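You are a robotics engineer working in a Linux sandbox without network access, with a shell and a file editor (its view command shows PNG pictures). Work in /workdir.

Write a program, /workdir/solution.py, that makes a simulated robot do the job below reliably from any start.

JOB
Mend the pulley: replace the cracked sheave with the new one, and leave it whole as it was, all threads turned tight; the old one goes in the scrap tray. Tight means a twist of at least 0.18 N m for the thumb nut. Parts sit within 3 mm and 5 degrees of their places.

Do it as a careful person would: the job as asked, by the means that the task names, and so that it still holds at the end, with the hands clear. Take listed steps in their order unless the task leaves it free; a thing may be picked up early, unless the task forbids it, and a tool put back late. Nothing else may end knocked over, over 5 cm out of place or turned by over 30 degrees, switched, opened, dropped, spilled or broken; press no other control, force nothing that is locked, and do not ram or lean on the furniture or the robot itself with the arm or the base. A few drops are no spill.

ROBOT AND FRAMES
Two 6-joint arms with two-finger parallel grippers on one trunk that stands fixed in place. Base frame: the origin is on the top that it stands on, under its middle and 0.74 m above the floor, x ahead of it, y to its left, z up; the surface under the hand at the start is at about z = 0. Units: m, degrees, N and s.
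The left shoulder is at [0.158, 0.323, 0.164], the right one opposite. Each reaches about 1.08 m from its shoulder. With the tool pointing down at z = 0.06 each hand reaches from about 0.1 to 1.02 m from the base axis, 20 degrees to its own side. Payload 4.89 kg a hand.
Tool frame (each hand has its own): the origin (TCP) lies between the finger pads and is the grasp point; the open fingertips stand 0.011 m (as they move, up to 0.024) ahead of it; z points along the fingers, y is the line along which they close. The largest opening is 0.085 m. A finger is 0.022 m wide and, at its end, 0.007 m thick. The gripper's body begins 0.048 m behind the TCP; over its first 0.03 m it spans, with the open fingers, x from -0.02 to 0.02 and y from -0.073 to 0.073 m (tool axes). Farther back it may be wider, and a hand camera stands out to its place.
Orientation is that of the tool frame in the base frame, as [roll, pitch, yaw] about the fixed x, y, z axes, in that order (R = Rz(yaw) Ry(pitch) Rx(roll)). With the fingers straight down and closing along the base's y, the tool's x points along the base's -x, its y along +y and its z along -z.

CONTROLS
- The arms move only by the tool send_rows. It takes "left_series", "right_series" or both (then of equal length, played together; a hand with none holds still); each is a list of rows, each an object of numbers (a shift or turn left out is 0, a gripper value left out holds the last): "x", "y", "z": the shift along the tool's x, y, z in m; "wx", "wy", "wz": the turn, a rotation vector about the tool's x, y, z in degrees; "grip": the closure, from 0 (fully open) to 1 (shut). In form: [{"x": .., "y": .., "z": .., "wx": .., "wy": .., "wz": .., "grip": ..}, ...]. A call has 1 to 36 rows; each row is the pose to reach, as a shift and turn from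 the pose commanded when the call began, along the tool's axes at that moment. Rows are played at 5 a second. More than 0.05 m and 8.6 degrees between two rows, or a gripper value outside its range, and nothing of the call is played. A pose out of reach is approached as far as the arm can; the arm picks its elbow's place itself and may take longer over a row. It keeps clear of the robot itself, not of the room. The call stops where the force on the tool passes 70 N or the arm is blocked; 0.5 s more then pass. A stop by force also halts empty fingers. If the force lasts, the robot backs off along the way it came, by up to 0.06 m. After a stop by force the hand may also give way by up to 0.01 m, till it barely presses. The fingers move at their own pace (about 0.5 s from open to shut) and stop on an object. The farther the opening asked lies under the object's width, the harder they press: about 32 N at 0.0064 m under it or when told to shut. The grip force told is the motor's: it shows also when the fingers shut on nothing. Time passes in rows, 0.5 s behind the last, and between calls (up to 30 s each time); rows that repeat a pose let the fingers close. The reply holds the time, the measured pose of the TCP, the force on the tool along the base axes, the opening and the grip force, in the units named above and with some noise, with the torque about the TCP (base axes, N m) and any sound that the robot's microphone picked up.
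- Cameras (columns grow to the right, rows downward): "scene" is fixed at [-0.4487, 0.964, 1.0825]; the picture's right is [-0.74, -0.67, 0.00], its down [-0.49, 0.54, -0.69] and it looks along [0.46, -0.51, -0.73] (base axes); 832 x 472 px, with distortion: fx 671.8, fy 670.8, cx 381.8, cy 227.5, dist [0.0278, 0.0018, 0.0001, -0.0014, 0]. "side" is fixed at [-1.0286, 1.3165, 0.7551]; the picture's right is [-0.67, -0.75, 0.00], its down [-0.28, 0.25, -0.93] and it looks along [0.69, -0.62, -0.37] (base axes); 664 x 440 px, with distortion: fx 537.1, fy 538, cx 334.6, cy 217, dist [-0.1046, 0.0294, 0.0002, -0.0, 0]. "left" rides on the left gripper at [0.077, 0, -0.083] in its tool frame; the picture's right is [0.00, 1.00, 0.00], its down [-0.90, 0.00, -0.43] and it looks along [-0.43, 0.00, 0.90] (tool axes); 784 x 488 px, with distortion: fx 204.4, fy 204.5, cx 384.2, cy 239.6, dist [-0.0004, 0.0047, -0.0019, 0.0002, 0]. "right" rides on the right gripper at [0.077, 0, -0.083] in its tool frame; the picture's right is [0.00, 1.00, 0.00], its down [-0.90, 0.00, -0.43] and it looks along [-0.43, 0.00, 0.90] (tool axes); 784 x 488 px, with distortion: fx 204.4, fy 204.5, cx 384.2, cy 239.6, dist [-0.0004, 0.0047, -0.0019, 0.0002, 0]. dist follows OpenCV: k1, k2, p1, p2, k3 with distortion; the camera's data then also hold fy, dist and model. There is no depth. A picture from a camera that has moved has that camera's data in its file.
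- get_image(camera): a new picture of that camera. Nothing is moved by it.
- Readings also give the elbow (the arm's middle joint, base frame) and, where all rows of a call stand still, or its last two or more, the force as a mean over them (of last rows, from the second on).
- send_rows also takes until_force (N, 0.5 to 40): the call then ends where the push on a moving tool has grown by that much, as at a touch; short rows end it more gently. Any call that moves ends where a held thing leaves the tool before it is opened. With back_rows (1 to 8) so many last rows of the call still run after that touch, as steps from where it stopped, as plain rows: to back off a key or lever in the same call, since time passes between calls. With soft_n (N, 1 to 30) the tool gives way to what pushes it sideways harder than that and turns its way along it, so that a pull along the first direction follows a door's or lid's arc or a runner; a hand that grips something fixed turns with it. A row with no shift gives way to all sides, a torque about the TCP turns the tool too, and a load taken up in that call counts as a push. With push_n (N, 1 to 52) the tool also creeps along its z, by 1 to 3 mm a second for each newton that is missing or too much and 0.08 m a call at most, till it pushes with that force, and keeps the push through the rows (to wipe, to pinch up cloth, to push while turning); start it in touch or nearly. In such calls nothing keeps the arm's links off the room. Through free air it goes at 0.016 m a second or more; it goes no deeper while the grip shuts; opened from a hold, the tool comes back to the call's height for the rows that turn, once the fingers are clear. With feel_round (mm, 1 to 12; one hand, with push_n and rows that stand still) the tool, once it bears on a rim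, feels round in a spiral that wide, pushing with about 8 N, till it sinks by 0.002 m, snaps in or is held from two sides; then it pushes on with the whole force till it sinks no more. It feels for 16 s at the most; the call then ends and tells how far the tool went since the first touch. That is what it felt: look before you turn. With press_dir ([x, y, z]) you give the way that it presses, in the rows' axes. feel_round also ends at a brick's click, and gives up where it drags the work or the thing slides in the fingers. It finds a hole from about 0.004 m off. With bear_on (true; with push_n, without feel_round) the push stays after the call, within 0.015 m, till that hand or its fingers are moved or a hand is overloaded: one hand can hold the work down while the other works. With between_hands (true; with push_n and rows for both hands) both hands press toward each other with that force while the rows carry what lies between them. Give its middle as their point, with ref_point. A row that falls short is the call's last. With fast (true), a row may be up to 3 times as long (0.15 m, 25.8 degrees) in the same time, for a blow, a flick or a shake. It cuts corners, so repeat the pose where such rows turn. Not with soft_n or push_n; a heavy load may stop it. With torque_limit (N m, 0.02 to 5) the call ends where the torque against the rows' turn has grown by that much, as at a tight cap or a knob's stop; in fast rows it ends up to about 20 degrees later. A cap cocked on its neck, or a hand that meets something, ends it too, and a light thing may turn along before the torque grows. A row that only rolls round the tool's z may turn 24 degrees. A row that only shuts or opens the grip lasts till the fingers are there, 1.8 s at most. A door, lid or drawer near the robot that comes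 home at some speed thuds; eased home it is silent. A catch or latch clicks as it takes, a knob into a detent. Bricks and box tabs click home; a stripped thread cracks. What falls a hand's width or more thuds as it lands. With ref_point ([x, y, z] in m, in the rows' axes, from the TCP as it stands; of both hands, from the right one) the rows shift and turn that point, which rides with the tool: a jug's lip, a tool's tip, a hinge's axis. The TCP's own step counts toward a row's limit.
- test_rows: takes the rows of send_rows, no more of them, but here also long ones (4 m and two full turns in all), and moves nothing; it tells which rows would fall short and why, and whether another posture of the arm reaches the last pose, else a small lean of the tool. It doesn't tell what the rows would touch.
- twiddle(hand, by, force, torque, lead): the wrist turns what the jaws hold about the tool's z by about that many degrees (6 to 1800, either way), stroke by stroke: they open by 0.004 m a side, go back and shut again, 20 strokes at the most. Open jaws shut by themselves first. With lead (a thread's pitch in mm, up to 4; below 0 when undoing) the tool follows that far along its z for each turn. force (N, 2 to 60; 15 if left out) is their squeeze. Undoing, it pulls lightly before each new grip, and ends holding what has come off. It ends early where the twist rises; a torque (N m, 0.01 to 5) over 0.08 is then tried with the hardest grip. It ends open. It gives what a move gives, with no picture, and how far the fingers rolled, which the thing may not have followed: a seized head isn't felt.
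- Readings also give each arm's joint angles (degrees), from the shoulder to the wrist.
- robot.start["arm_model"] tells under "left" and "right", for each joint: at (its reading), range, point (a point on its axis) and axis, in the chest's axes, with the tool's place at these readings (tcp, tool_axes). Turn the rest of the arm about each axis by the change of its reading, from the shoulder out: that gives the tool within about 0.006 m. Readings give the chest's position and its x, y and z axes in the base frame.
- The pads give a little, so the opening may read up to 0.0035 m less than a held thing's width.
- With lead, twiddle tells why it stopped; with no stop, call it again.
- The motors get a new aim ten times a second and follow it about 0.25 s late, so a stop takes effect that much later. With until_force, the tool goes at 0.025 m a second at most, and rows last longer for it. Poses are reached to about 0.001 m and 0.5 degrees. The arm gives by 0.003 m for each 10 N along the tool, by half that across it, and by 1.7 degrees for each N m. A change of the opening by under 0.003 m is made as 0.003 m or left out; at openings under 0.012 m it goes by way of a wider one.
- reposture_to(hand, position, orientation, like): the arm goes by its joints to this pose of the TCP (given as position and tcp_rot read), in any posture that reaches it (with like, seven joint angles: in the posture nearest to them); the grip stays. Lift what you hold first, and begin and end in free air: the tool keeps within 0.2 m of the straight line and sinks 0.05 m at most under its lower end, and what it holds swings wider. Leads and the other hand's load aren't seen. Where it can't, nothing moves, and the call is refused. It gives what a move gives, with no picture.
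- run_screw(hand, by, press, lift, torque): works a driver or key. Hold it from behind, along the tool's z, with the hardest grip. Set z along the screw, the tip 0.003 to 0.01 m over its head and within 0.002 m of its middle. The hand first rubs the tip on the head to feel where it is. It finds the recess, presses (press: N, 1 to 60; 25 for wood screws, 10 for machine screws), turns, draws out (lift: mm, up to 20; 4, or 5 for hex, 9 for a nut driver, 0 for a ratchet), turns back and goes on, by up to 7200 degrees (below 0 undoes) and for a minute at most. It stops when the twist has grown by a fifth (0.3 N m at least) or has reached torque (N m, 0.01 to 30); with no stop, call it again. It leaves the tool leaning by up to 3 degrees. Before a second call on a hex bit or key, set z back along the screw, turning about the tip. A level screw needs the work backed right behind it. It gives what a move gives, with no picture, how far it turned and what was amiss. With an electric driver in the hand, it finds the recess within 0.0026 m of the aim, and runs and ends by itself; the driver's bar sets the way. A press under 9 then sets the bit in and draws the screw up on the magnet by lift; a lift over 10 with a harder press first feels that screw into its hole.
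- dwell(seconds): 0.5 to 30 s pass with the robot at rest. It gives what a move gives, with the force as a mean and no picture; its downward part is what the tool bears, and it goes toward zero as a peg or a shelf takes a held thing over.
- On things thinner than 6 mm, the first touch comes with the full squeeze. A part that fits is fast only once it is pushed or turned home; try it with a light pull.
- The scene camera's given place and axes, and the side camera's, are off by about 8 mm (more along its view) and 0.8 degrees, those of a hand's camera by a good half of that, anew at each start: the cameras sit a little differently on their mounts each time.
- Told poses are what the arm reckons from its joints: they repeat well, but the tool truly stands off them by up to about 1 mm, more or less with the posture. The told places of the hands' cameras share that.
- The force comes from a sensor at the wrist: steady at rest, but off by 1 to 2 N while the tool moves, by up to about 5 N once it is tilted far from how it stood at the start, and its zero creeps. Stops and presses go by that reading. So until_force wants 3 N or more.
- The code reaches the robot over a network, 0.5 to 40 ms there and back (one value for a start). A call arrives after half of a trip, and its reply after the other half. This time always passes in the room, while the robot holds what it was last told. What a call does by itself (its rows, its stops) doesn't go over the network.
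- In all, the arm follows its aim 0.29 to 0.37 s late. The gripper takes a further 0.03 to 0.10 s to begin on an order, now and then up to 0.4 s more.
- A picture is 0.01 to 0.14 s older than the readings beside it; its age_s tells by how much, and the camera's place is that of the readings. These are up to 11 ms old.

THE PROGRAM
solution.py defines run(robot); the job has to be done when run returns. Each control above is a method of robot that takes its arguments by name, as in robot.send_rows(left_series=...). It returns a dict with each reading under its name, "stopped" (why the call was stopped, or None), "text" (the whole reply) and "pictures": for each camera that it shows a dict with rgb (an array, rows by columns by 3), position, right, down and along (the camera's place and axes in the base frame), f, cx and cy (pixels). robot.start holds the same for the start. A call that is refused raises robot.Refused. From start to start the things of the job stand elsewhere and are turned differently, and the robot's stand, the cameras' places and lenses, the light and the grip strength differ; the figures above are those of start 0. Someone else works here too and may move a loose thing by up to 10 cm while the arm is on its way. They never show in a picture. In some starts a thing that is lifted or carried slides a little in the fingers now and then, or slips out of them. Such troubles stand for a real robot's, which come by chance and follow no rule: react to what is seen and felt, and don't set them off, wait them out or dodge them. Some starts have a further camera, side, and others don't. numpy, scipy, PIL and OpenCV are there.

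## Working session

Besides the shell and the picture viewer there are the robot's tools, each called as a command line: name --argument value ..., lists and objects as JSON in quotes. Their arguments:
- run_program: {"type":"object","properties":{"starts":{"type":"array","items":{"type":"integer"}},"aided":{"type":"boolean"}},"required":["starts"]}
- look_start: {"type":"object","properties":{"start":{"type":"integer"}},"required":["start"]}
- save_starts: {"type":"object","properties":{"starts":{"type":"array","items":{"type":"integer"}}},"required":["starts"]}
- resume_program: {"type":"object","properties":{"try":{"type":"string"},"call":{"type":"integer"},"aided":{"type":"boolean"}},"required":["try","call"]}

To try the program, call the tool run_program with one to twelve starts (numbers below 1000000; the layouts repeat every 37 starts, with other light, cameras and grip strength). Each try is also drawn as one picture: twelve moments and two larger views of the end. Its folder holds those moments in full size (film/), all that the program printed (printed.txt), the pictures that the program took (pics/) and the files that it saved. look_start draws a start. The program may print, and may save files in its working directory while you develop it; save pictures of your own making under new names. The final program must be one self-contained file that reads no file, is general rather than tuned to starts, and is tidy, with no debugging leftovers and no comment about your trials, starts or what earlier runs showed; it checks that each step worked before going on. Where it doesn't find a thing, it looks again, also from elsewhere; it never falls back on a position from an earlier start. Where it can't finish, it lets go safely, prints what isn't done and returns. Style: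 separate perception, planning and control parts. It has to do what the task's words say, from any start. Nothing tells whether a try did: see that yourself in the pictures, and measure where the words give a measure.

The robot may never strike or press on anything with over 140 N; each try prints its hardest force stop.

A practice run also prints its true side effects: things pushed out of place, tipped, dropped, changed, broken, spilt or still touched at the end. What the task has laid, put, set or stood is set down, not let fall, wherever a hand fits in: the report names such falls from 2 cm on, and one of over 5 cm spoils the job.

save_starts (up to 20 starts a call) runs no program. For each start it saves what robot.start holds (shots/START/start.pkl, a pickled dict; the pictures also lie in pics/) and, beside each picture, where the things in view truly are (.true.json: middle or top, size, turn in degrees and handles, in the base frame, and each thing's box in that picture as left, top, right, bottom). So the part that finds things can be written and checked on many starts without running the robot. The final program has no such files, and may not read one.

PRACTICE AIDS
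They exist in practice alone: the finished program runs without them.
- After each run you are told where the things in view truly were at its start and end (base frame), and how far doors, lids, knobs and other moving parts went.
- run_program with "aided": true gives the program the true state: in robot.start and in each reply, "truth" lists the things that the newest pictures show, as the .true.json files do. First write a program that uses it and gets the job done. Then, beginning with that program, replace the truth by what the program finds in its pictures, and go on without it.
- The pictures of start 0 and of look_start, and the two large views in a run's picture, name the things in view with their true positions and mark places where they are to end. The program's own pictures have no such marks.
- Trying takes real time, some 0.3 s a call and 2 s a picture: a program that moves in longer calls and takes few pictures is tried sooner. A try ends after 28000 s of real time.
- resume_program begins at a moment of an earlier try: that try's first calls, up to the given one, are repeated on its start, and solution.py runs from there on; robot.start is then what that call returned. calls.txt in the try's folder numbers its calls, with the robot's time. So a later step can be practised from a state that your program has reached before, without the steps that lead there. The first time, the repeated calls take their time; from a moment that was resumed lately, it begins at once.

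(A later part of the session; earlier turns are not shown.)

```bash
cd /workdir && cat src/c_plan.py
```

```text
# ======================================================================================
# Planning
# ======================================================================================

def beads(start, end, radius, count):
    """Balls along a line, each as x, y, z, radius."""
    points = np.linspace(*np.broadcast_arrays(start, end), count, axis=-2)
    return np.concatenate([points, np.full((*points.shape[:-1], 1), radius)], -1)


def gap_to_balls(balls, others):
    """For each row of balls its least gap to the others, which may differ from row to row."""
    a, b = balls[..., :3], np.swapaxes(others[..., :3], -1, -2)
    squares = (a * a).sum(-1, keepdims=True) + (b * b).sum(-2, keepdims=True) - 2 * a @ b
    return ((np.sqrt(np.maximum(squares, 0)) - others[..., None, :, 3]).min(-1) - balls[..., 3]).min(-1)


def gap_to_posts(balls, posts):
    """For each row of balls its least gap to upright cylinders (x, y, radius, top)."""
    aside = np.hypot(balls[..., :1] - posts[:, 0], balls[..., 1:2] - posts[:, 1]) - posts[:, 2]
    above = balls[..., 2:3] - posts[:, 3]
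    gaps = np.where((aside > 0) & (above > 0), np.hypot(aside, above), np.maximum(aside, above))
    return (gaps.min(-1) - balls[..., 3]).min(-1)


def gripper_balls(opening, load=None, grip=None):
    """The bulk of a gripper, its camera and what it holds, in the tool's frame."""
    tip = finger_tip(opening)
    balls = [(0, 0, -0.09, 0.042), (-0.035, 0, -0.1, 0.028), (0.08, 0, -0.09, 0.026), (0.05, 0, -0.11, 0.025)]
    for side in (-1, 1):
        balls += [(0, side * (0.035 + 0.2 * opening), -0.06, 0.022), (0, side * (opening / 2 + 0.012), tip - 0.045, 0.018)]
        balls += [(x, side * (opening / 2 + 0.004), tip - back, 0.006) for x in (-0.006, 0.006) for back in (0.006, 0.02)]
    if load is not None:
        rim, _ = outline(0, PLATE_HALF * load.is_plate, load.width / 2 - 0.004, 0.016)
        balls += [(*point, 0.004) for point in carry(grip, rim + 0.004 * UP)]
    return np.array(balls)


Posture = namedtuple("Posture", "tool joints sound trunk forearm wrist")


class Arm:
    """An arm's kinematics and bulk, with how it now stands and what it holds.

    A stance is the TCP's place, x and y of the tool's z axis, and the last joint's angle.
    `grip` is the pose of the held part in the tool's frame, and `caution` a further gap to
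    be kept from the robot itself.
    """

    UPPER, FORE, OFFSET, LINK, TOOL = 0.425, 0.392, 0.134, 0.1, 0.242
    # The robot keeps other links this much further from each ball of a trunk.
    KEPT_OFF = np.outer([0.016] * 4 + [0.024] * 19, (0, 0, 0, 1))
    LOWEST = np.array([-168, -90, 22, -60, 25, -170])
    HIGHEST = np.array([168, 107, 162, 267, 155, 170])

    def __init__(self, name, start):
        self.name, self.side = name, 1 if name == "right" else -1
        self.shoulder = np.add(start["chest position"], start["arm_model"][name]["point"][0])
        aside = (0.3, 0.2) if name == "right" else (-0.1, 0.41)
        self.rest = np.array([*(self.shoulder[:2] + aside), CRUISE, 0, 0, 0])
        self.stance = self.opening = self.load = self.grip = self.other = None
        self.caution = 0.0

    def solve(self, stances):
        """The elbow-up posture for each stance."""
        stances = np.atleast_2d(stances)
        z = np.column_stack([stances[:, 3:5], -np.sqrt(1 - (stances[:, 3:5] ** 2).sum(1))])
        centre = stances[:, :3] - self.TOOL * z
        out = centre - self.shoulder
        radius = np.maximum(np.hypot(out[:, 0], out[:, 1]), self.OFFSET)
        heading = np.arctan2(out[:, 1], out[:, 0]) - self.side * np.arcsin(self.OFFSET / radius)
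        ahead = np.column_stack([np.cos(heading), np.sin(heading), 0 * heading])
        lateral = self.side * np.cross(UP, ahead)
        link = self.side * np.cross(z, lateral)
        link /= np.linalg.norm(link, axis=1, keepdims=True)
        knee = centre - self.LINK * link
        wrist = knee - self.OFFSET * lateral
        forth, rise = ((wrist - self.shoulder) * ahead).sum(1), wrist[:, 2] - self.shoulder[2]
        bend = np.arccos(np.clip((forth ** 2 + rise ** 2 - self.UPPER ** 2 - self.FORE ** 2)
                                 / (2 * self.UPPER * self.FORE), -1, 1))
        lean = np.arctan2(forth, rise) - np.arctan2(self.FORE * np.sin(bend), self.UPPER + self.FORE * np.cos(bend))
        elbow = self.shoulder + self.UPPER * (np.sin(lean)[:, None] * ahead + np.cos(lean)[:, None] * UP)
        nod = lean + bend + np.arctan2(link[:, 2], (link * ahead).sum(1))
        joints = np.degrees([self.side * heading, lean, bend, nod, np.arccos((z * lateral).sum(1))]).T
        joints = np.column_stack([wrap(joints[:, 0]), joints[:, 1:], stances[:, 5]])
        sound = (radius > self.OFFSET + 0.03) & np.all((joints >= self.LOWEST) & (joints <= self.HIGHEST), 1)

        roll = np.radians(self.side * stances[:, 5:])
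        x = -np.cos(roll) * link - np.sin(roll) * np.cross(z, link)
        tool = np.tile(np.eye(4), (len(stances), 1, 1))
        tool[:, :3] = np.stack([x, np.cross(z, x), z, stances[:, :3]], -1)
        trunk = np.hstack([beads(self.shoulder - 0.1 * UP + 0 * z, self.shoulder + 0.02 * UP, 0.066, 4),
                           beads(self.shoulder + 0.05 * lateral, self.shoulder + 0.155 * lateral, 0.063, 4),
                           beads(self.shoulder + 0.138 * lateral, elbow + 0.138 * lateral, 0.057, 11),
                           beads(elbow + 0.155 * lateral, elbow, 0.065, 4)])
        joints_of_wrist = np.hstack([beads(wrist - 0.015 * lateral, knee, 0.048, 4),
                                     beads(knee - 0.015 * link, centre, 0.048, 4),
                                     beads(centre - 0.02 * z, centre + 0.12 * z, 0.045, 5)])
        return Posture(tool, joints, sound, trunk, beads(elbow, wrist, 0.046, 11), joints_of_wrist)

    def stances(self, poses):
        poses = np.reshape(poses, (-1, 4, 4))
        stances = np.column_stack([poses[:, :3, 3], poses[:, :2, 2], np.zeros(len(poses))])
        unrolled = self.solve(stances).tool
        x, y = ((poses[:, :3, 0] * unrolled[:, :3, axis]).sum(1) for axis in (0, 1))
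        stances[:, 5] = self.side * np.degrees(np.arctan2(y, x))
        return stances

    def pose(self, stance):
        return self.solve(stance).tool[0]

    def gripper(self, opening=None):
        return gripper_balls(self.opening if opening is None else opening, self.load, self.grip)

    @staticmethod
    def placed(posture, balls):
        """Balls given in the tool's frame, in the base frame."""
        centres = balls[:, :3] @ np.swapaxes(posture.tool[:, :3, :3], 1, 2) + posture.tool[:, None, :3, 3]
        return np.concatenate([centres, np.broadcast_to(balls[:, 3:], (*centres.shape[:2], 1))], -1)

    def shunned(self, posture, hand):
        """The balls that the other arm has to keep out of."""
        return np.hstack([posture.trunk + self.KEPT_OFF, np.hstack([posture.forearm, posture.wrist]) + (0, 0, 0, 0.008), hand])

    def bulk(self, stance, gripper):
        posture = self.solve(stance)
        return self.shunned(posture, self.placed(posture, gripper))[0]

    def efforts(self, stances):
        """How far it is to each stance; the base joint can't turn through its back."""
        swings = self.solve(stances).joints[:, 0] - self.solve(self.stance).joints[0, 0]
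        return effort(stances, self.stance) + 0.002 * np.abs(swings)

    def steps(self, start, end, length, degrees):
        """Stances from start (left out) to end, so close that no step is longer or turns more."""
        shares = np.linspace(0, 1, 41)
        posture = self.solve(start + shares[:, None] * (end - start))
        turns = Rotation.from_matrix(posture.tool[:, :3, :3])
        efforts = np.max([np.full(40, np.linalg.norm(end[:3] - start[:3]) / 40 / length),
                          np.degrees((turns[:-1].inv() * turns[1:]).magnitude()) / degrees,
                          np.abs(wrap(np.diff(posture.joints, axis=0))).max(1) / degrees], 0)
        total = np.append(0, np.cumsum(efforts + 1e-9))
        shares = np.interp(np.linspace(0, total[-1], int(total[-1]) + 2)[1:], total, shares)
        return start + shares[:, None] * (end - start)


def effort(a, b):
    """A measure of the way between stances, in metres."""
    change = np.subtract(a, b)
    return (np.linalg.norm(change[..., :3], axis=-1) + 0.15 * np.linalg.norm(change[..., 3:5], axis=-1)
            + 0.0003 * np.abs(change[..., 5]))


def grip_on(part, yaw, tilt=0.0, along=0.0):
    """The part's pose in the tool's frame when the pads hold it by its rim, just over its foot."""
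    axes = pointing_down(yaw, tilt)
    lowest = (0.002 if part.shape == "nut" else 0.0015) + 0.011 * abs(axes[2, 0])
    middle = max(lowest + 0.002, min(part.height, PLATE_TOP))
    reach = finger_tip(part.width) + (middle - lowest) / axes[2, 2]
    return inverse(frame((along, 0, middle) - reach * axes[:, 2], axes))


def wide_for(part):
    """The opening with which the fingers pass round a part."""
    return part.width + 0.018


CRUISE = LEAFLET_TOP + 0.075  # a TCP this high passes over all that stands on the table
OVER_PINS = MAT_TOP + STUD_TOP + 0.021  # what is this high passes over the pulley
ROOM, NEAR = 0.008, 0.003  # the gaps kept on the way and at work
SWEEP = 66  # how far a hand turns a nut in one stroke while the other hand holds the pulley

# The camera stand between the arms, as posts and as balls.
STAND_POSTS = np.array([(0, 0, 0.052, 0.047), (0.058, -0.013, 0.016, 0.112), (0.058, 0.013, 0.016, 0.112),
                        *((x, 0, 0.028, 0.112) for x in np.linspace(-0.1, 0.04, 6))])
STAND_BALLS = beads((0, 0, 0.11), (-0.17, 0, 0.82), 0.023, 30)


class Planner:
    """Chooses poses and ways that keep the arms off the room, the things and each other."""

    def __init__(self, bench, arms):
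        self.bench, (self.left, self.right) = bench, arms
        self.left.other, self.right.other = self.right, self.left
        self.fixed_posts = np.vstack([STAND_POSTS, *((*arm.shoulder[:2], 0.077, 0.03) for arm in arms)])
        # The robot keeps each hand, reckoned as wide open, out of these balls round the arms' feet.
        self.feet = np.array([(*arm.shoulder[:2], z, radius) for arm in arms for z, radius in ((0.02, 0.091), (0.064, 0.101))])
        self.open_hand = gripper_balls(0.085)
        # Till the mat is found, the room is known to be free only as far as the arms first stood.
        balls = np.vstack([arm.bulk(arm.stance, arm.gripper()) for arm in arms])
        self.first_span = (balls[:, 0] + balls[:, 3]).max() + 0.02, (balls[:, 1] - balls[:, 3]).min() - 0.05
        self.random = np.random.default_rng(0)

    # ---- Clearance -------------------------------------------------------------------

    def gap_to_leaflet(self, balls):
        x, y, z = np.moveaxis(carry(inverse(self.bench.leaflet), balls[..., :3]), -1, 0)
        face = (z * LEAFLET_LEAN - x * LEAFLET_TOP) / np.hypot(LEAFLET_LEAN, LEAFLET_TOP)
        sides = np.stack([face, z - LEAFLET_TOP, x - LEAFLET_DEPTH, np.abs(y) - LEAFLET_HALF])
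        return (sides.max(0) - 1.4 * balls[..., 3]).min(1) - 0.01

    def clearance(self, arm, stances, gripper, without=(), beside=None):
        """The least gap at each stance; `beside` is the other arm's bulk, if not as it stands."""
        posture = arm.solve(stances)
        hand = arm.placed(posture, gripper)
        whole = np.hstack([posture.trunk[:, 4:], posture.forearm, posture.wrist, hand])
        if beside is None:
            beside = arm.other.bulk(arm.other.stance, arm.other.gripper())
        own = [gap_to_balls(whole, STAND_BALLS) - 0.005, gap_to_balls(arm.shunned(posture, hand), beside) - 0.005,
               gap_to_balls(np.hstack([posture.wrist[:, 4:], hand]), posture.trunk + arm.KEPT_OFF),
               gap_to_balls(hand, posture.forearm), gap_to_balls(arm.placed(posture, self.open_hand), self.feet)]
        gaps = [np.min(own, 0) - arm.caution, (hand[:, :4, 2] - hand[:, :4, 3]).min(1) - MAT_TOP,
                gap_to_posts(np.hstack([posture.wrist, hand]), np.vstack([self.fixed_posts, self.bench.posts(without)]))]
        if self.bench.mat is None:
            front, flank = self.first_span
            gaps.append((hand[..., 2] - hand[..., 3]).min(1) - LEAFLET_TOP - 0.02)
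        else:
            front, flank = self.bench.walls
            gaps.append(self.gap_to_leaflet(whole))
        gaps += [front - (whole[..., 0] + whole[..., 3]).max(1), (whole[..., 1] - whole[..., 3]).min(1) - flank]
        return np.where(posture.sound, np.min(gaps, 0), -1.0)

    def at_rest(self, arm):
        return arm.bulk(arm.rest, self.open_hand)

    def workable(self, arm, poses, gripper, rise, without, beside=None, near=NEAR):
        """Which tool poses the hand can come down to from `rise` above them."""
        stances = arm.stances(poses)
        good = np.arange(len(stances))
        for share, margin in ((0, near), (1, ROOM), (0.33, near), (0.67, near)):
            if len(good):
                lifted = stances[good] + (0, 0, share * rise, 0, 0, 0)
                good = good[self.clearance(arm, lifted, gripper, without, beside) > margin]
        return np.isin(np.arange(len(stances)), good)

    def easiest(self, arm, poses, gripper, rise, without, costs=0.0, beside=None, near=NEAR):
        """The index of the workable tool pose that is soonest reached, or None."""
        order = np.argsort(costs + arm.efforts(arm.stances(poses)))
        for batch in np.array_split(order, len(order) // 48 + 1):
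            good = batch[self.workable(arm, np.asarray(poses)[batch], gripper, rise, without, beside, near)]
            if len(good):
                return good[0]
        return None

    # ---- Ways ------------------------------------------------------------------------

    def stopovers(self, arm, start, goal):
        """Stances by way of which a detour may lead."""
        stances = []
        for end, far in ((start, goal), (goal, start)):
            for z in (far[2], end[2] + 0.03, end[2] + 0.07, end[2] + 0.14, CRUISE):
                if z > end[2]:
                    stances += [(*end[:2], z, *end[3:]), (*end[:2], z, 0, 0, end[5]), (*end[:2], z, 0, 0, far[5])]
            for share in (0.33, 0.67):
                between = end + share * (far - end)
                stances += [(*between[:2], z, *between[3:]) for z in (end[2], end[2] + 0.03)]
        headings = arm.side * arm.solve([start, goal]).joints[:, 0]
        for _ in range(100):
            heading = self.random.uniform(headings.min() - 30, headings.max() + 30)
            place = arm.shoulder + turn("z", heading) @ (self.random.uniform(0.2, 0.55), arm.side * arm.OFFSET, 0)
            stances.append((*place[:2], self.random.uniform(0.06, 0.42), 0, 0, self.random.choice([start[5], goal[5]])))
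        return np.array(stances)

    def route(self, arm, goal, gripper):
        """Stances that lead to the goal in clear straight legs."""
        nodes = np.vstack([arm.stance, goal, self.stopovers(arm, arm.stance, goal)])
        room = np.minimum(self.clearance(arm, nodes, gripper), ROOM)
        nodes, room = (a[(room >= ROOM) | (np.arange(len(a)) < 2)] for a in (nodes, room))

        def clear(a, b):
            """From or to a tight place a leg may be as tight, but no tighter."""
            least = max(min(room[a], room[b], ROOM) - 0.0015, -0.05)
            return (self.clearance(arm, np.linspace(nodes[a], nodes[b], 7)[1:-1], gripper).min() > least
                    and self.clearance(arm, arm.steps(nodes[a], nodes[b], 0.012, 5), gripper).min() > least)

        came, queue = {}, [(0.0, 0.0, 0, -1)]
        while queue and room[1] > 0:
            _, cost, node, before = heapq.heappop(queue)
            if node in came or before >= 0 and not clear(before, node):
                continue
            came[node] = before
            if node == 1:
                way = [1]
                while came[way[0]]:
                    way.insert(0, came[way[0]])
                return nodes[way]
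            for after in set(range(len(nodes))) - set(came):
                further = cost + effort(nodes[node], nodes[after]) + 0.02
                heapq.heappush(queue, (further + effort(nodes[after], goal), further, after, node))
        return None

    # ---- Looking ---------------------------------------------------------------------

    def viewpoints(self, arm, target, distance, tilts, without=()):
        """Stances from which the hand's camera sees the target from about that far."""
        ray = turn("y", -17) @ UP
        eye = CAMERA_MOUNT[:3, 3]
        sight = beads(eye + 0.03 * ray, eye + (distance - 0.045) * ray, 0.006, 9)
        axes = [pointing_down(yaw, tilt) for tilt in tilts for yaw in range(0, 360, 15)]
        stances = arm.stances([frame(target - spin @ (eye + distance * ray), spin) for spin in axes])
        gripper = arm.gripper(None if arm.load else 0.085)
        return stances[(self.clearance(arm, stances, gripper) > ROOM)
                       & (self.clearance(arm, stances, np.vstack([gripper, sight]), without) > 0)]

    def viewpoint(self, arm, target, distance, without=()):
        for stretch, tilts in ((1, (0,)), (1, (-15, 15, -30, 30)), (1.35, (0, -15, 15, -30, 30)), (1.8, (0, -20, 20, 35))):
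            stances = self.viewpoints(arm, target, stretch * distance, tilts, without)
            if len(stances):
                return stances[np.argmin(arm.efforts(stances))]
        return None

    def ring_of_views(self, arm, target, without):
        """Up to four viewpoints, rolled as far from each other as may be."""
        ring = np.zeros((0, 6))
        for distance, tilts in ((0.17, (0,)), (0.22, (0,)), (0.22, (0, -15, 15, -30, 30)), (0.3, (0, -20, 20, -35, 35))):
            stances = self.viewpoints(arm, target, distance, tilts, without)
            if len(stances) >= 4:
                rolls = np.linspace(max(stances[:, 5].min(), -135), min(stances[:, 5].max(), 135), 4)
                leans = np.linalg.norm(stances[:, 3:5], axis=1)
                ring = stances[[np.argmin(np.abs(stances[:, 5] - roll) + 50 * leans) for roll in rolls]]
                if np.ptp(rolls) > 150:
                    break
        return ring if not len(ring) or abs(ring[0, 5] - arm.stance[5]) < abs(ring[-1, 5] - arm.stance[5]) else ring[::-1]

    # ---- Taking and putting ----------------------------------------------------------

    def rise_for(self, pose, in_pulley):
        """How far over its place a part is clear of what lies round it."""
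        return OVER_PINS - pose[2, 3] if in_pulley else 0.045

    def seat_yaws(self, part):
        """The turns of the tool about a part in the pulley at which the fingers miss the studs."""
        offsets = (0,) if part.is_plate else range(0, 180, 15) if part.shape == "nut" else (0, -12, 12, -24, 24)
        return np.array([offset + half for offset in offsets for half in (0, 180)], float)

    def grip(self, arm, part, pose, in_pulley, upright=False, beside=None):
        """The easiest grip on a part that lies at this pose, or None."""
        if in_pulley:
            choices = [(yaw - yaw_of(inverse(self.bench.pulley) @ pose), 0) for yaw in self.seat_yaws(part)]
        else:
            tilts = (0,) if upright else (0, -15, 15, -25, 25, -35, 35, -45, 45)
            choices = list(itertools.product((0, 180) if part.is_plate else range(0, 360, 10), tilts))
        grips = [grip_on(part, *choice) for choice in choices]
        costs = np.array([0.02 * abs(tilt) + 0.003 * abs(wrap(yaw, 180)) * in_pulley for yaw, tilt in choices])
        if upright and part.is_plate and not in_pulley:
            seat = self.bench.pulley @ part.seat
            fits = self.workable(arm, [seat @ inverse(g) for g in grips], gripper_balls(wide_for(part)),
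                                 self.rise_for(seat, True), ["pulley"], beside)
            costs += 10.0 * ~fits
        tools, rise = np.array([pose @ inverse(g) for g in grips]), self.rise_for(pose, in_pulley)
        without = ["pulley" if in_pulley else part]
        sights = beads(tools[:, :3] @ CAMERA_MOUNT[:, 3] + rise * UP, carry(pose, part.height * UP), NUT_RADIUS, 12)
        costs += 0.3 * (gap_to_posts(sights, np.vstack([self.fixed_posts, self.bench.posts(without)])) < 0)
        for near in (NEAR,) if upright or in_pulley else (NEAR, -0.002):
            best = self.easiest(arm, tools, gripper_balls(wide_for(part)), rise, without, costs, beside, near)
            if best is not None:
                return grips[best]
        return None

    def turned_for(self, arm, pose, yaws, rise, without, opening, costs=0.0):
        """The pose for the held part, turned so that the tool has the easiest of these yaws."""
        held = yaw_of(arm.grip)
        poses = [pose @ flat(0, 0, 0, yaw + 180 - held) for yaw in yaws]
        best = self.easiest(arm, [p @ inverse(arm.grip) for p in poses], arm.gripper(opening), rise, without, costs)
        return None if best is None else poses[best]

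    def parking(self, arm):
        """A free place near the pulley for the held part, where the right hand can take it again."""
        bench, part = self.bench, arm.load
        spots = np.array(list(itertools.product(np.arange(0, 0.6, 0.012), np.arange(-0.42, 0.42, 0.012), [0.0])))
        posts = np.vstack([self.fixed_posts + (0, 0, 0.015, 0), bench.posts()])
        now = yaw_of(arm.pose(arm.stance) @ arm.grip)
        yaws = [now, 90 + 180 * round((now - 90) / 180), 180 * round(now / 180)] if part.is_plate else [now]
        places = []
        for yaw in yaws:
            discs = np.pad(spots, ((0, 0), (0, 1)))[:, None] + np.column_stack(
                [part.discs()[:, :3] @ turn("z", yaw).T, part.discs()[:, 3]])
            margins = bench.mat_margin(discs[..., :3])
            on_mat, off_mat = margins.min(1) > part.width / 2 + 0.006, margins.max(1) < -part.width / 2 - 0.012
            free = (on_mat | off_mat) & (gap_to_posts(discs, posts) > 0.032) & (self.gap_to_leaflet(discs) > 0.015)
            costs = np.hypot(*(spots[:, :2] - bench.pulley[:2, 3]).T) + 0.03 * off_mat + 0.0003 * abs(yaw - now)
            places += [(cost, x, y, MAT_TOP * on, yaw) for cost, (x, y, _), on in zip(costs[free], spots[free], on_mat[free])]
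        for _, *place in sorted(places):
            poses = [flat(*place) @ flat(0, 0, 0, yaw) for yaw in ((0,) if part.is_plate else range(0, 360, 30))]
            best = self.easiest(arm, [p @ inverse(arm.grip) for p in poses], arm.gripper(wide_for(part)), 0.045, ())
            if best is not None and self.grip(self.right, part, poses[best], False, True, self.at_rest(self.left)) is not None:
                return poses[best]
        return None

    def tray_place(self, arm, opening):
        """Where the held sheave can be set in the tray, if need be leaning a little from the arm."""
        tray, poses, costs = at_height(self.bench.tray, TRAY_FLOOR), [], []
        outward = np.cross(UP, tray[:3, 3] - arm.shoulder)
        for x, y, yaw, lean in itertools.product((0, -0.015, 0.015), (0, -0.015, 0.015), range(0, 360, 30), (0, 7, 14, 20)):
            level = tray @ flat(x, y, SHEAVE_RADIUS * np.sin(np.radians(lean)), yaw + 180 - yaw_of(arm.grip))
            spin = Rotation.from_rotvec(np.radians(lean) * outward / np.linalg.norm(outward)).as_matrix()
            poses.append(frame(level[:3, 3], spin @ level[:3, :3]))
            costs.append(10 * np.hypot(x, y) + 0.05 * lean)
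        best = self.easiest(arm, [p @ inverse(arm.grip) for p in poses], arm.gripper(opening), 0.045, ["tray"], np.array(costs))
        return None if best is None else poses[best]

    def side_view(self, arm, over):
        """A tool pose beside `over` from which both the held part and the pulley are seen."""
        poses = [over @ frame((x, y, z)) for z in (0, -0.03) for x, y in ((-0.04, -0.08), (-0.04, 0.08), (-0.11, 0))]
        costs = np.array([0, 0, 0.2, 0.3, 0.3, 0.5])
        best = self.easiest(arm, poses, arm.gripper(), 0.0, (), costs)
        return over if best is None else poses[best]

    # ---- Turning the nuts ------------------------------------------------------------

    def roll_range(self, nut_pose, beside=None):
        """The widest stretch of the right arm's last joint that is free over a nut."""
        arm, nut, rolls = self.right, self.bench.nuts[0], np.arange(-160, 161, 10)
        stances = np.tile(arm.stances(nut_pose @ inverse(grip_on(nut, 0))), (len(rolls), 1))
        stances[:, 5] = rolls
        free = self.workable(arm, arm.solve(stances).tool, gripper_balls(wide_for(nut)),
                             self.rise_for(nut_pose, True), ["pulley"], beside)
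        runs = [[roll for roll, _ in run] for ok, run in itertools.groupby(zip(rolls, free), lambda pair: pair[1]) if ok]
        widest = max(runs, key=len, default=[0])
        return widest[0], widest[-1]

    def two_hands(self, pulley):
        """For each arm a nut and a grip on it, leaning apart, with room for a stroke; or None."""
        nuts = sorted(self.bench.nuts, key=lambda nut: -(pulley @ nut.seat)[1, 3])
        gripper, nobody = gripper_balls(wide_for(nuts[0])), np.array([[0, 0, 9.0, 0]])
        options = []
        for arm, nut in zip((self.left, self.right), nuts):
            seat, inward, found = pulley @ nut.seat, 180 * (nut.seat[0, 3] > 0), []
            for aside, tilt in itertools.product((0, -20, 20, -40, 40, -60, 60), (14, 20, 8, 26, 3)):
                grip = grip_on(nut, inward + aside, tilt)
                stroke = [seat @ flat(0, 0, 0, a) @ inverse(grip) for a in np.linspace(-SWEEP / 2, SWEEP / 2, 5)]
                if self.workable(arm, stroke, gripper, 0.035, ["pulley"], nobody).all():
                    found.append((abs(aside) + 2 * abs(tilt - 15), nut, grip, stroke))
            options.append(found)
        for pair in sorted(itertools.product(*options), key=lambda pair: pair[0][0] + pair[1][0])[:80]:
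            holders = [arm.bulk(arm.stances(option[3][2]), gripper) for arm, option in zip((self.left, self.right), pair)]
            if all(self.workable(arm, option[3], gripper, 0.035, ["pulley"], holder).all()
                   for arm, option, holder in zip((self.left, self.right), pair, holders[::-1])):
                return [option[1:3] for option in pair]
        return None

    # ---- Room to work on the pulley --------------------------------------------------

    def suits(self, pulley):
        """Whether every step of the job can be done with the pulley at this pose."""
        beside, plate = self.at_rest(self.left), self.bench.layers[1]
        poses = [pulley @ flat(0, 0, PLATE_TOP, yaw) @ inverse(grip_on(plate, 0)) for yaw in (0, 180)]
        return (self.workable(self.right, poses, gripper_balls(wide_for(plate)), OVER_PINS - PLATE_TOP, ["pulley"], beside).any()
                and all(np.ptp(self.roll_range(pulley @ nut.seat, beside)) >= 150 for nut in self.bench.nuts)
                and self.two_hands(pulley) is not None)

    def pulley_grip(self, plate, *poses):
        """A grip on the top plate that the right hand can keep with the pulley at all these poses."""
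        grips = [grip_on(plate, yaw, tilt, along) for along in (0, -0.02, 0.02, -0.035, 0.035)
                 for tilt in (0, -15, 15) for yaw in (0, 180)]
        good = np.all([self.workable(self.right, [pose @ plate.seat @ inverse(grip) for grip in grips],
                                     gripper_balls(wide_for(plate)), self.rise_for(pose @ plate.seat, True), ["pulley"])
                       for pose in poses], 0)
        return grips[np.argmax(good)] if good.any() else None

    def work_place(self, plate):
        """The nearest pose on the mat that suits the job and that the pulley can be slid to."""
        bench, line = self.bench, np.arange(-0.15, 0.151, 0.015)
        posts = np.vstack([self.fixed_posts, bench.posts(["pulley"])])
        spine = [(x, 0, 0) for x in np.linspace(-EYE_X + 0.01, EYE_X - 0.01, 7)]

        def gap(pose):
            return gap_to_posts(np.column_stack([carry(pose, spine), np.full(7, PLATE_RADIUS)]), posts)

        def moved(x, y, yaw):
            return shifted(swung(bench.pulley, bench.pulley[:2, 3], yaw), (x, y, 0))

        moves = sorted(itertools.product(line, line, (0, -15, 15, -30, 30, -45, 45)),
                       key=lambda move: np.hypot(*move[:2]) + 0.001 * abs(move[2]))
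        tried = 0
        for move in moves:
            pose = moved(*move)
            way = [moved(*np.multiply(move, share)) for share in (0.25, 0.5, 0.75)]
            if (bench.mat_margin(carry(pose, spine[1:-1])).min() < PLATE_RADIUS or gap(pose) < 0.02
                    or min(map(gap, way)) < min(gap(bench.pulley), 0.01) - 0.001):
                continue
            if self.suits(pose) and self.pulley_grip(plate, bench.pulley, *way, pose) is not None:
                return pose
            if (tried := tried + 1) > 300:
                break
        return None
```

```bash
cd /workdir && cat src/d_control.py
```

```text
# ======================================================================================
# Control
# ======================================================================================

class Mishap(Trouble):
    """Something went wrong that another look and another try may put right."""


class NoWay(Mishap):
    """No free way was found; nothing has moved."""


def ladder(*stretches):
    """Depths that go down by stretches, each given as its length and its longest step."""
    depths = [0.0]
    for length, step in stretches:
        if length > 0:
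            depths += list(depths[-1] + np.linspace(0, length, int(np.ceil(length / step)) + 1)[1:])
    return depths[1:]


class Hand:
    """Moves one arm, and keeps its model up to date with the readings."""

    def __init__(self, robot, name):
        self.robot, self.name, self.arm = robot, name, Arm(name, robot.start)
        self.mount = Body("camera", CAMERA_MOUNT, (0.004, 0.004, 0.004, 0.5, 0.5, 0.5))
        self.calibrated = False
        self.read(robot.start)
        self.aim, self.came_from = self.pose, None

    def read(self, reply):
        own = {key[len(self.name) + 1:]: value for key, value in reply.items() if key.startswith(self.name)}
        self.pose = frame(own["position"], Rotation.from_euler("xyz", own["tcp_rot"], degrees=True).as_matrix())
        self.force, self.torque = np.array(own.get("mean force", own["contact_force"])), np.array(own["ft_torque"])
        self.arm.stance = self.arm.stances(self.pose)[0]
        self.arm.opening = float(np.clip(own["opening"], 0, 0.085))

    def look(self):
        picture = self.robot.get_image(camera=self.name)["pictures"][self.name]
        return View(picture, self.pose, self.mount, self.arm.opening)

    def send(self, rows, opening=None, **options):
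        """Play rows of shift and turn in degrees; True if the call was stopped."""
        series = [dict(zip(("x", "y", "z", "wx", "wy", "wz"), map(float, row))) for row in rows]
        if opening is not None:
            series[0]["grip"] = float(np.clip(1 - opening / 0.085, 0, 1))
        try:
            reply = self.robot.send_rows(**{f"{self.name}_series": series}, **options)
        except self.robot.Refused as refusal:
            raise Mishap(f"a move of the {self.name} hand was refused: {refusal}") from refusal
        self.read(reply)
        # The commanded pose isn't told; it is reckoned, and drawn toward the measured one.
        lag = inverse(self.pose) @ self.aim @ twist(np.append(rows[-1][:3], np.radians(rows[-1][3:])))
        short = any("out of reach" in key for key in reply)
        kept = 0.0 if short or reply["stopped"] else 0.65
        self.aim = self.pose @ twist(kept * np.append(lag[:3, 3], Rotation.from_matrix(lag[:3, :3]).as_rotvec()))
        if self.arm.load is not None and not self.spans(self.arm.load):
            raise Mishap(f"the {self.arm.load.name} slipped from the fingers")
        if short:
            self.arm.caution = min(self.arm.caution + 0.007, 0.021)
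            raise Mishap(f"the {self.name} hand fell short")
        return bool(reply["stopped"])

    def play(self, poses, opening=None, **options):
        """Go through these poses in one call; True if it was stopped."""
        changes = [inverse(self.aim) @ pose for pose in poses]
        rows = [np.append(c[:3, 3], Rotation.from_matrix(c[:3, :3]).as_rotvec(degrees=True)) for c in changes]
        return self.send(rows, opening, **options)

    def go(self, stance, opening=None, pace=0.04, **options):
        """Go straight to a stance through free air."""
        self.came_from = self.arm.stances(self.aim)[0]
        poses = self.arm.solve(self.arm.steps(self.came_from, stance, pace, 7.5)).tool
        for batch in np.array_split(poses, len(poses) // 22 + 1):
            if self.play(batch, opening, **options) or np.linalg.norm(self.pose[:3, 3] - batch[-1][:3, 3]) > 0.008:
                raise Mishap(f"the {self.name} hand was stopped on its way")
        self.came_from = None

    def retreat(self):
        """Go back some of the way, if the last one wasn't gone to its end."""
        if self.came_from is not None:
            here = self.arm.stance
            self.go(here + min(1.0, 0.06 / (effort(here, self.came_from) + 1e-6)) * (self.came_from - here))

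    def slide(self, pose, pace=0.02, **options):
        self.go(self.arm.stances(pose)[0], None, pace, **options)

    def rise(self, by, pace=0.015):
        if by > 0:
            self.slide(shifted(self.aim, by * UP), pace)

    def lower(self, depths, force):
        """Go down through these depths till something is touched; True if so."""
        return self.play([shifted(self.aim, -depth * UP) for depth in depths], until_force=force)

    def wait(self):
        """Stand still, for a steady reading of the force."""
        self.send(np.zeros((3, 6)))

    def spans(self, part):
        return -0.0045 < self.arm.opening - part.width < 0.003

    def shut_on(self, part):
        """Shut the fingers; True if they stop at the part's width."""
        self.send(np.zeros((1, 6)), 0.0)
        return self.spans(part)

    def open_to(self, opening):
        self.arm.load = self.arm.grip = None
        self.send(np.zeros((1, 6)), opening)

    def roll_to(self, roll, pitch=0.0, step=23.5, **options):
        """Roll the last joint to an angle; gives the clockwise turn made.

        On a thread the hand follows its pitch and bears down, so that the work doesn't turn along.
        """
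        before = self.arm.stance[5]
        degrees = self.arm.side * (roll - before)
        shares = np.linspace(0, 1, int(abs(degrees) / step) + 2)
        rows = np.outer(shares, (0, 0, pitch * degrees / 360, 0, 0, degrees))
        self.send(np.vstack([rows + (0, 0, 0.0018, 0, 0, 0), rows[-1]]) if pitch else rows[1:], **options)
        return self.arm.side * (self.arm.stance[5] - before)

    def is_anchored(self):
        """Whether what the fingers hold resists a light pull upward."""
        self.wait()
        before = self.force[2]
        self.play([shifted(self.aim, 0.002 * UP)] * 4)
        anchored = self.force[2] - before < -1.8
        if anchored:
            self.play([shifted(self.aim, -0.002 * UP)])
        return anchored

    def swing(self, centre, degrees):
        """Turn the tool about the upright through a point."""
        angles = np.linspace(0, degrees, int(abs(degrees) / 6) + 2)[1:]
        if self.play([swung(self.aim, centre, angle) for angle in (*angles, degrees)]):
            raise Mishap(f"the {self.name} hand was stopped in its turn")

    def twist_about(self, centre):
        """The torque on the tool about the upright through a point."""
        return self.torque[2] + np.cross(self.pose[:3, 3] - centre, self.force)[2]
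```

```bash
cd /workdir && sed -n 1,330p src/e_task.py
```

```text
# ======================================================================================
# The job
# ======================================================================================

TIGHT, TIGHT_ENOUGH = 0.30, 0.22  # the twist aimed at and the least accepted; 0.18 is asked
CLOSE, FAR = 0.17, 0.36  # how far the camera is from what it looks at


class Job:
    def __init__(self, robot):
        self.robot, self.bench = robot, Bench()
        self.left, self.right = self.hands = Hand(robot, "left"), Hand(robot, "right")
        self.cameras = [name for name in robot.start["pictures"] if name not in ("left", "right")]
        self.eyes = Perception(self.bench)
        self.planner = Planner(self.bench, [hand.arm for hand in self.hands])
        self.home = None

    def steps(self):
        return [("find the things", self.survey),
                ("take the pulley apart", self.take_apart),
                ("put the cracked sheave in the scrap tray", self.scrap_old_sheave),
                ("put the pulley together with the new sheave", self.put_together),
                ("turn the thumb nuts tight", self.tighten),
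                ("leave the pulley in its place and check it", self.tidy_up)]

    def retry(self, action, *arguments, tries=4):
        """Do an action, again after each mishap."""
        for hand in self.hands:
            hand.arm.caution = 0.0
        for left in reversed(range(tries)):
            try:
                return action(*arguments)
            except Mishap as mishap:
                print(f"Mishap: {mishap}.")
                self.back_off()
                if not left:
                    raise Trouble(str(mishap)) from mishap

    # ---- Getting about ---------------------------------------------------------------

    def travel(self, hand, stance, opening=None):
        arm = hand.arm
        gripper = arm.gripper() if opening is None else np.vstack([arm.gripper(), arm.gripper(opening)])
        way = self.planner.route(arm, stance, gripper)
        if way is None and opening is not None:
            hand.open_to(opening)
            way = self.planner.route(arm, stance, arm.gripper())
        if way is None:
            raise NoWay(f"the {hand.name} hand finds no free way")
        for stop in way:
            hand.go(stop, opening, 0.04 if arm.load is None else 0.03)

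    def hover(self, hand, pose, rise, opening=None):
        self.travel(hand, hand.arm.stances(shifted(pose, rise * UP))[0], opening)

    def rest(self, hand):
        if effort(hand.arm.stance, hand.arm.rest) > 0.02:
            self.travel(hand, hand.arm.rest)

    def use(self, hand):
        """Make way for a hand."""
        other = self.left if hand is self.right else self.right
        try:
            self.rest(other)
        except NoWay:
            self.rest(hand)
            self.rest(other)
        return hand

    def back_off(self):
        """Let go of all that isn't carried, and come up from among the things."""
        for hand in self.hands:
            arm, part = hand.arm, hand.arm.load
            if part is not None and not hand.spans(part):
                landing = hand.pose @ arm.grip
                part.place, part.pose = "lost", flat(*landing[:2, 3], 0, yaw_of(landing))
                arm.load = arm.grip = hand.came_from = None
            if arm.load is None and hand.pose[2, 3] < OVER_PINS + 0.01:
                hand.open_to(min(arm.opening + 0.012, 0.085))
        for action in (self.left.retreat, self.right.retreat, *(partial(self.come_up, hand) for hand in self.hands)):
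            with suppress(Mishap):
                action()

    def come_up(self, hand):
        for _ in range(int((OVER_PINS + 0.032 - hand.pose[2, 3]) / 0.01)):
            if hand.pose[2, 3] > 0.06 and self.planner.clearance(hand.arm, hand.arm.stance, hand.arm.gripper())[0] > ROOM:
                break
            hand.play([shifted(hand.aim, 0.01 * UP)])

    # ---- Looking ---------------------------------------------------------------------

    def view_of(self, hand, target, distance, without=()):
        """A picture of a place by a hand's camera, or None if the hand can't look there."""
        stance = self.planner.viewpoint(hand.arm, target, distance, without)
        if stance is None:
            return None
        self.travel(hand, stance, None if hand.arm.load else 0.085)
        return hand.look()

    def fixed_views(self):
        return [View(self.robot.get_image(camera=name)["pictures"][name]) for name in self.cameras]

    def overviews(self, near):
        """Ever wider looks round a place and then all over the table: view, centre and span."""
        busy = any(hand.arm.load for hand in self.hands)
        base = self.left.arm.shoulder[:2]
        places = [np.array(near[:2]), np.array([0.25, 0.1]), np.array([0.25, -0.2]),
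                  *(base + offset for offset in ((0.22, 0), (0, -0.2), (-0.16, 0), (0.05, 0.22)))]
        for place in places:
            hand = self.left if np.linalg.norm(place - base) < 0.23 else self.right
            if not busy or hand.arm.load:
                view = self.view_of(self.use(hand), np.append(place, 0.02), FAR, ["pulley"])
                if view is not None:
                    yield view, place, 0.22

    def see_pulley(self, view, span=0.12, centre=None, also=()):
        """Look for the pulley in a view. Where someone has moved it, that is its place from then on."""
        before = self.bench.pulley
        found = self.eyes.pulley(view, before[:2, 3] if centre is None else centre, span,
                                 ON_TABLE if self.right.calibrated and view.mount is self.right.mount else ANY_HEIGHT, also)
        if found and self.home is not None and apart(before, self.bench.pulley) > 0.03:
            self.home = self.bench.pulley @ inverse(before) @ self.home
        return found

    def find_pulley(self):
        """Look at the pulley closely, after a search if need be; gives its bodies."""
        bench, wider = self.bench, self.overviews(self.bench.pulley[:, 3])
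        for _ in range(6):
            before = bench.pulley
            view = self.view_of(self.use(self.right), carry(before, (0, 0, 0.045)), CLOSE, ["pulley"])
            found = view is not None and self.see_pulley(view)
            if found and apart(before, bench.pulley) < 0.03:
                return found[0]
            if not found and not any(self.see_pulley(view, span, centre) for view, centre, span in wider):
                break
        raise Trouble("the pulley can't be found")

    def see_part(self, hand, part, centre, span):
        view = hand.look()
        if part.place == "pulley":
            return self.see_pulley(view)
        return self.eyes.part(view, part, centre, span, ON_TABLE if hand.calibrated else ANY_HEIGHT)

    def inspect(self, part, sighting):
        """Look closely whether a part lies where it seems to."""
        pose = flat(sighting.x, sighting.y, self.bench.ground((sighting.x, sighting.y)), sighting.yaw)
        hand = self.hand_for(part, pose)
        view = None if hand is None else self.view_of(self.use(hand), carry(pose, (0, 0, part.height)), CLOSE, [part])
        if view is None or not self.eyes.part(view, part, pose[:2, 3], 0.12, ON_TABLE if hand.calibrated else ANY_HEIGHT):
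            return False
        part.place = "loose"
        return True

    def fell_home(self, part):
        """Whether a lost part has dropped onto its place in the pulley."""
        bench, lost_at = self.bench, part.pose
        covered = any(other.seat[2, 3] > part.seat[2, 3] for other in bench.at("pulley"))
        if covered or apart(lost_at, bench.pulley @ part.seat) > 0.05:
            return False
        part.place, part.raised = "pulley", THREAD * (part.shape == "nut")
        view = self.view_of(self.use(self.right), carry(bench.pulley @ part.seat, (0, 0, part.height)), CLOSE, ["pulley"])
        found = view is not None and self.see_pulley(view)
        if not found or found[0][part].support < 0.6:
            part.place, part.pose, part.raised = "lost", lost_at, 0.0
        return part.place == "pulley"

    def find_part(self, part, sightings=()):
        """Find a part whose place isn't known, beginning with these sightings."""
        part.place = "lost"
        if part.pose is not None:
            last = Sighting(1.0, *part.pose[:2, 3], yaw_of(part.pose))
            if self.fell_home(part) or self.inspect(part, last):
                return
        near = self.left.arm.shoulder + (0.22, 0, 0) if part.pose is None else part.pose[:, 3]
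        further = (self.eyes.sightings(view, part, centre, span)[:2] for view, centre, span in self.overviews(near))
        vain = []
        for sighting in itertools.chain(sightings, itertools.chain.from_iterable(further)):
            if sighting.score > 0.5 and all(np.hypot(sighting.x - s.x, sighting.y - s.y) > 0.03 for s in vain):
                if self.inspect(part, sighting):
                    return
                vain.append(sighting)
        raise Trouble(f"the {part.name} can't be found")

    def find_tray(self):
        bench = self.bench
        if bench.tray is not None:
            view = self.view_of(self.use(self.right), carry(bench.tray, (0, 0, TRAY_TOP)), 0.15, ["tray"])
            if view is not None and self.eyes.tray(view, bench.tray[:2, 3], 0.12):
                return
        if not any(self.eyes.tray(*look) for look in self.overviews((0.25, -0.2))):
            raise Trouble("the scrap tray can't be found")

    def calibrate(self, hand, part=None):
        """Learn how a hand's camera sits on its mount, from views round the pulley or a part."""
        pose = self.bench.pulley if part is None else part.pose
        findings = []
        for stance in self.planner.ring_of_views(hand.arm, carry(pose, (0, 0, 0.045 if part is None else part.height)),
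                                                 [part or "pulley"]):
            self.travel(hand, stance, 0.085)
            view = hand.look()
            found = self.see_pulley(view) if part is None else self.eyes.part(view, part, pose[:2, 3], 0.12, ANY_HEIGHT)
            if found:
                findings.append((view, *found))
        hand.calibrated = len(findings) >= 3 and self.eyes.calibrate(findings)
        if not hand.calibrated:
            raise Mishap(f"the views of the {hand.name} camera disagree")

    def survey(self):
        bench, right = self.bench, self.right
        for hand in self.hands:
            hand.rise(CRUISE - hand.pose[2, 3], 0.03)
        self.retry(self.rest, self.left)
        for place in ((0.28, 0.08), (0.36, 0.0), (0.22, -0.08)):
            self.retry(self.hover, right, frame((*place, CRUISE), pointing_down(0)), 0.0)
            view = right.look()
            if self.eyes.room([view]) and self.see_pulley(view, 0.22, bench.mat[:2, 3]):
                break
        else:
            raise Trouble("the pulley on its mat can't be found")
        self.eyes.tray(view, (bench.mat[0, 3], -0.15), 0.22)
        base = self.left.arm.shoulder[:2]
        sightings = [s for v in (view, *self.fixed_views()) for s in self.eyes.sightings(v, bench.spare, base, 0.4)[:2]]
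        self.retry(self.calibrate, right)
        self.eyes.room([view])
        self.retry(self.find_pulley)
        self.home = bench.pulley
        if bench.tray is None:
            self.retry(self.find_tray)
        self.retry(self.find_part, bench.spare, sorted(sightings, reverse=True)[:3])
        self.bring(bench.spare, "loose")

    # ---- Taking and putting ----------------------------------------------------------

    def within_easy_reach(self, part):
        planner = self.planner
        return planner.grip(self.right.arm, part, part.pose, False, True, planner.at_rest(self.left.arm)) is not None

    def hand_for(self, part, pose):
        """The hand that can take a loose part there: the right one if it can."""
        for hand in (self.right, self.left):
            if self.planner.grip(hand.arm, part, pose, False, False, self.planner.at_rest(hand.arm.other)) is not None:
                return hand
        return None

    def bring(self, part, place):
        """Take a part to the "pulley", to the "tray", or to lie "loose" within easy reach."""
        for _ in range(3):
            if self.retry(self.advance, part, place, tries=6):
                return
        raise Trouble(f"the {part.name} doesn't get to its place")

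    def advance(self, part, place):
        """Move a part one stage toward its place; True if it is there."""
        def arrived():
            return part.place == place and (place != "loose" or self.within_easy_reach(part))

        if part.place == "lost":
            self.find_part(part)
        if arrived():
            return True
        if part.place != "hand":
            self.take(part)
        hand = self.left if self.left.arm.load else self.right
        if place == "loose" or hand is self.left or hand.arm.grip[2, 2] > -0.99:
            self.park(hand)
        elif place == "tray":
            self.scrap()
        else:
            self.fit_in()
        return arrived()

    def reach_for(self, part):
        """Bring a hand over a part and see from there where it is; gives the hand and its grip."""
        confirmed = False
        for _ in range(5):
            in_pulley, before = part.place == "pulley", part.pose
            hand = self.right if in_pulley else self.hand_for(part, before)
            if hand is None:
                raise Trouble(f"the {part.name} is out of reach")
            if not self.use(hand).calibrated:
                self.calibrate(hand, part)
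            upright = not in_pulley and hand is self.right and self.within_easy_reach(part)
            grip = self.planner.grip(hand.arm, part, before, in_pulley, upright)
            if grip is None:
                if not in_pulley or not self.make_room():
                    raise Trouble(f"the {part.name} is out of reach")
                continue
            self.hover(hand, before @ inverse(grip), self.planner.rise_for(before, in_pulley), wide_for(part))
            if not self.see_part(hand, part, before[:2, 3], 0.12) and not confirmed:
                self.find_pulley() if in_pulley else self.find_part(part)
                confirmed = apart(before, part.pose) < 0.004
            elif apart(before, part.pose) < 0.012 and angle_between(before, part.pose) < 12:
                return hand, grip
        raise Mishap(f"the {part.name} isn't where it was seen")

    def come_down(self, hand, part, pose):
        """Lower the open fingers round a part, to this tool pose."""
        hand.slide(at_height(pose, hand.aim[2, 3]))
        if hand.lower(ladder((hand.pose[2, 3] - pose[2, 3], 0.004)), 5.0) and hand.pose[2, 3] > pose[2, 3] + 0.002:
            raise Mishap(f"the fingers met something on their way to the {part.name}")

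    def grasp(self, hand, part):
        if not hand.shut_on(part):
            raise Mishap(f"the fingers didn't shut on the {part.name}")

    def take(self, part):
        hand, grip = self.reach_for(part)
        in_pulley = part.place == "pulley"
        self.come_down(hand, part, part.pose @ inverse(grip))
        if in_pulley and part.shape == "nut":
            self.unscrew(part)
            grip = grip_on(part, 0)
        else:
            self.grasp(hand, part)
        hand.arm.load, hand.arm.grip, part.place, part.raised = part, grip, "hand", 0.0
        hand.rise(self.planner.rise_for(hand.pose @ grip, in_pulley), 0.008)

    def set_down(self, hand, pose, opening):
        """Lower the held part from over this pose till it stands, let go and come up."""
        part, grip = hand.arm.load, hand.arm.grip
        height = (hand.pose @ grip)[2, 3] - pose[2, 3]
        touched = hand.lower(ladder((height - 0.006, 0.004), (0.01, 0.0013)), 4.0)
        landed = hand.pose @ grip
        if not touched or landed[2, 3] > pose[2, 3] + 0.008:
            raise Mishap(f"the {part.name} didn't come to stand where it should")
        part.place, part.pose = "loose", flat(*landed[:2, 3], pose[2, 3], yaw_of(landed))
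        hand.open_to(opening)
        hand.rise(0.05)
```

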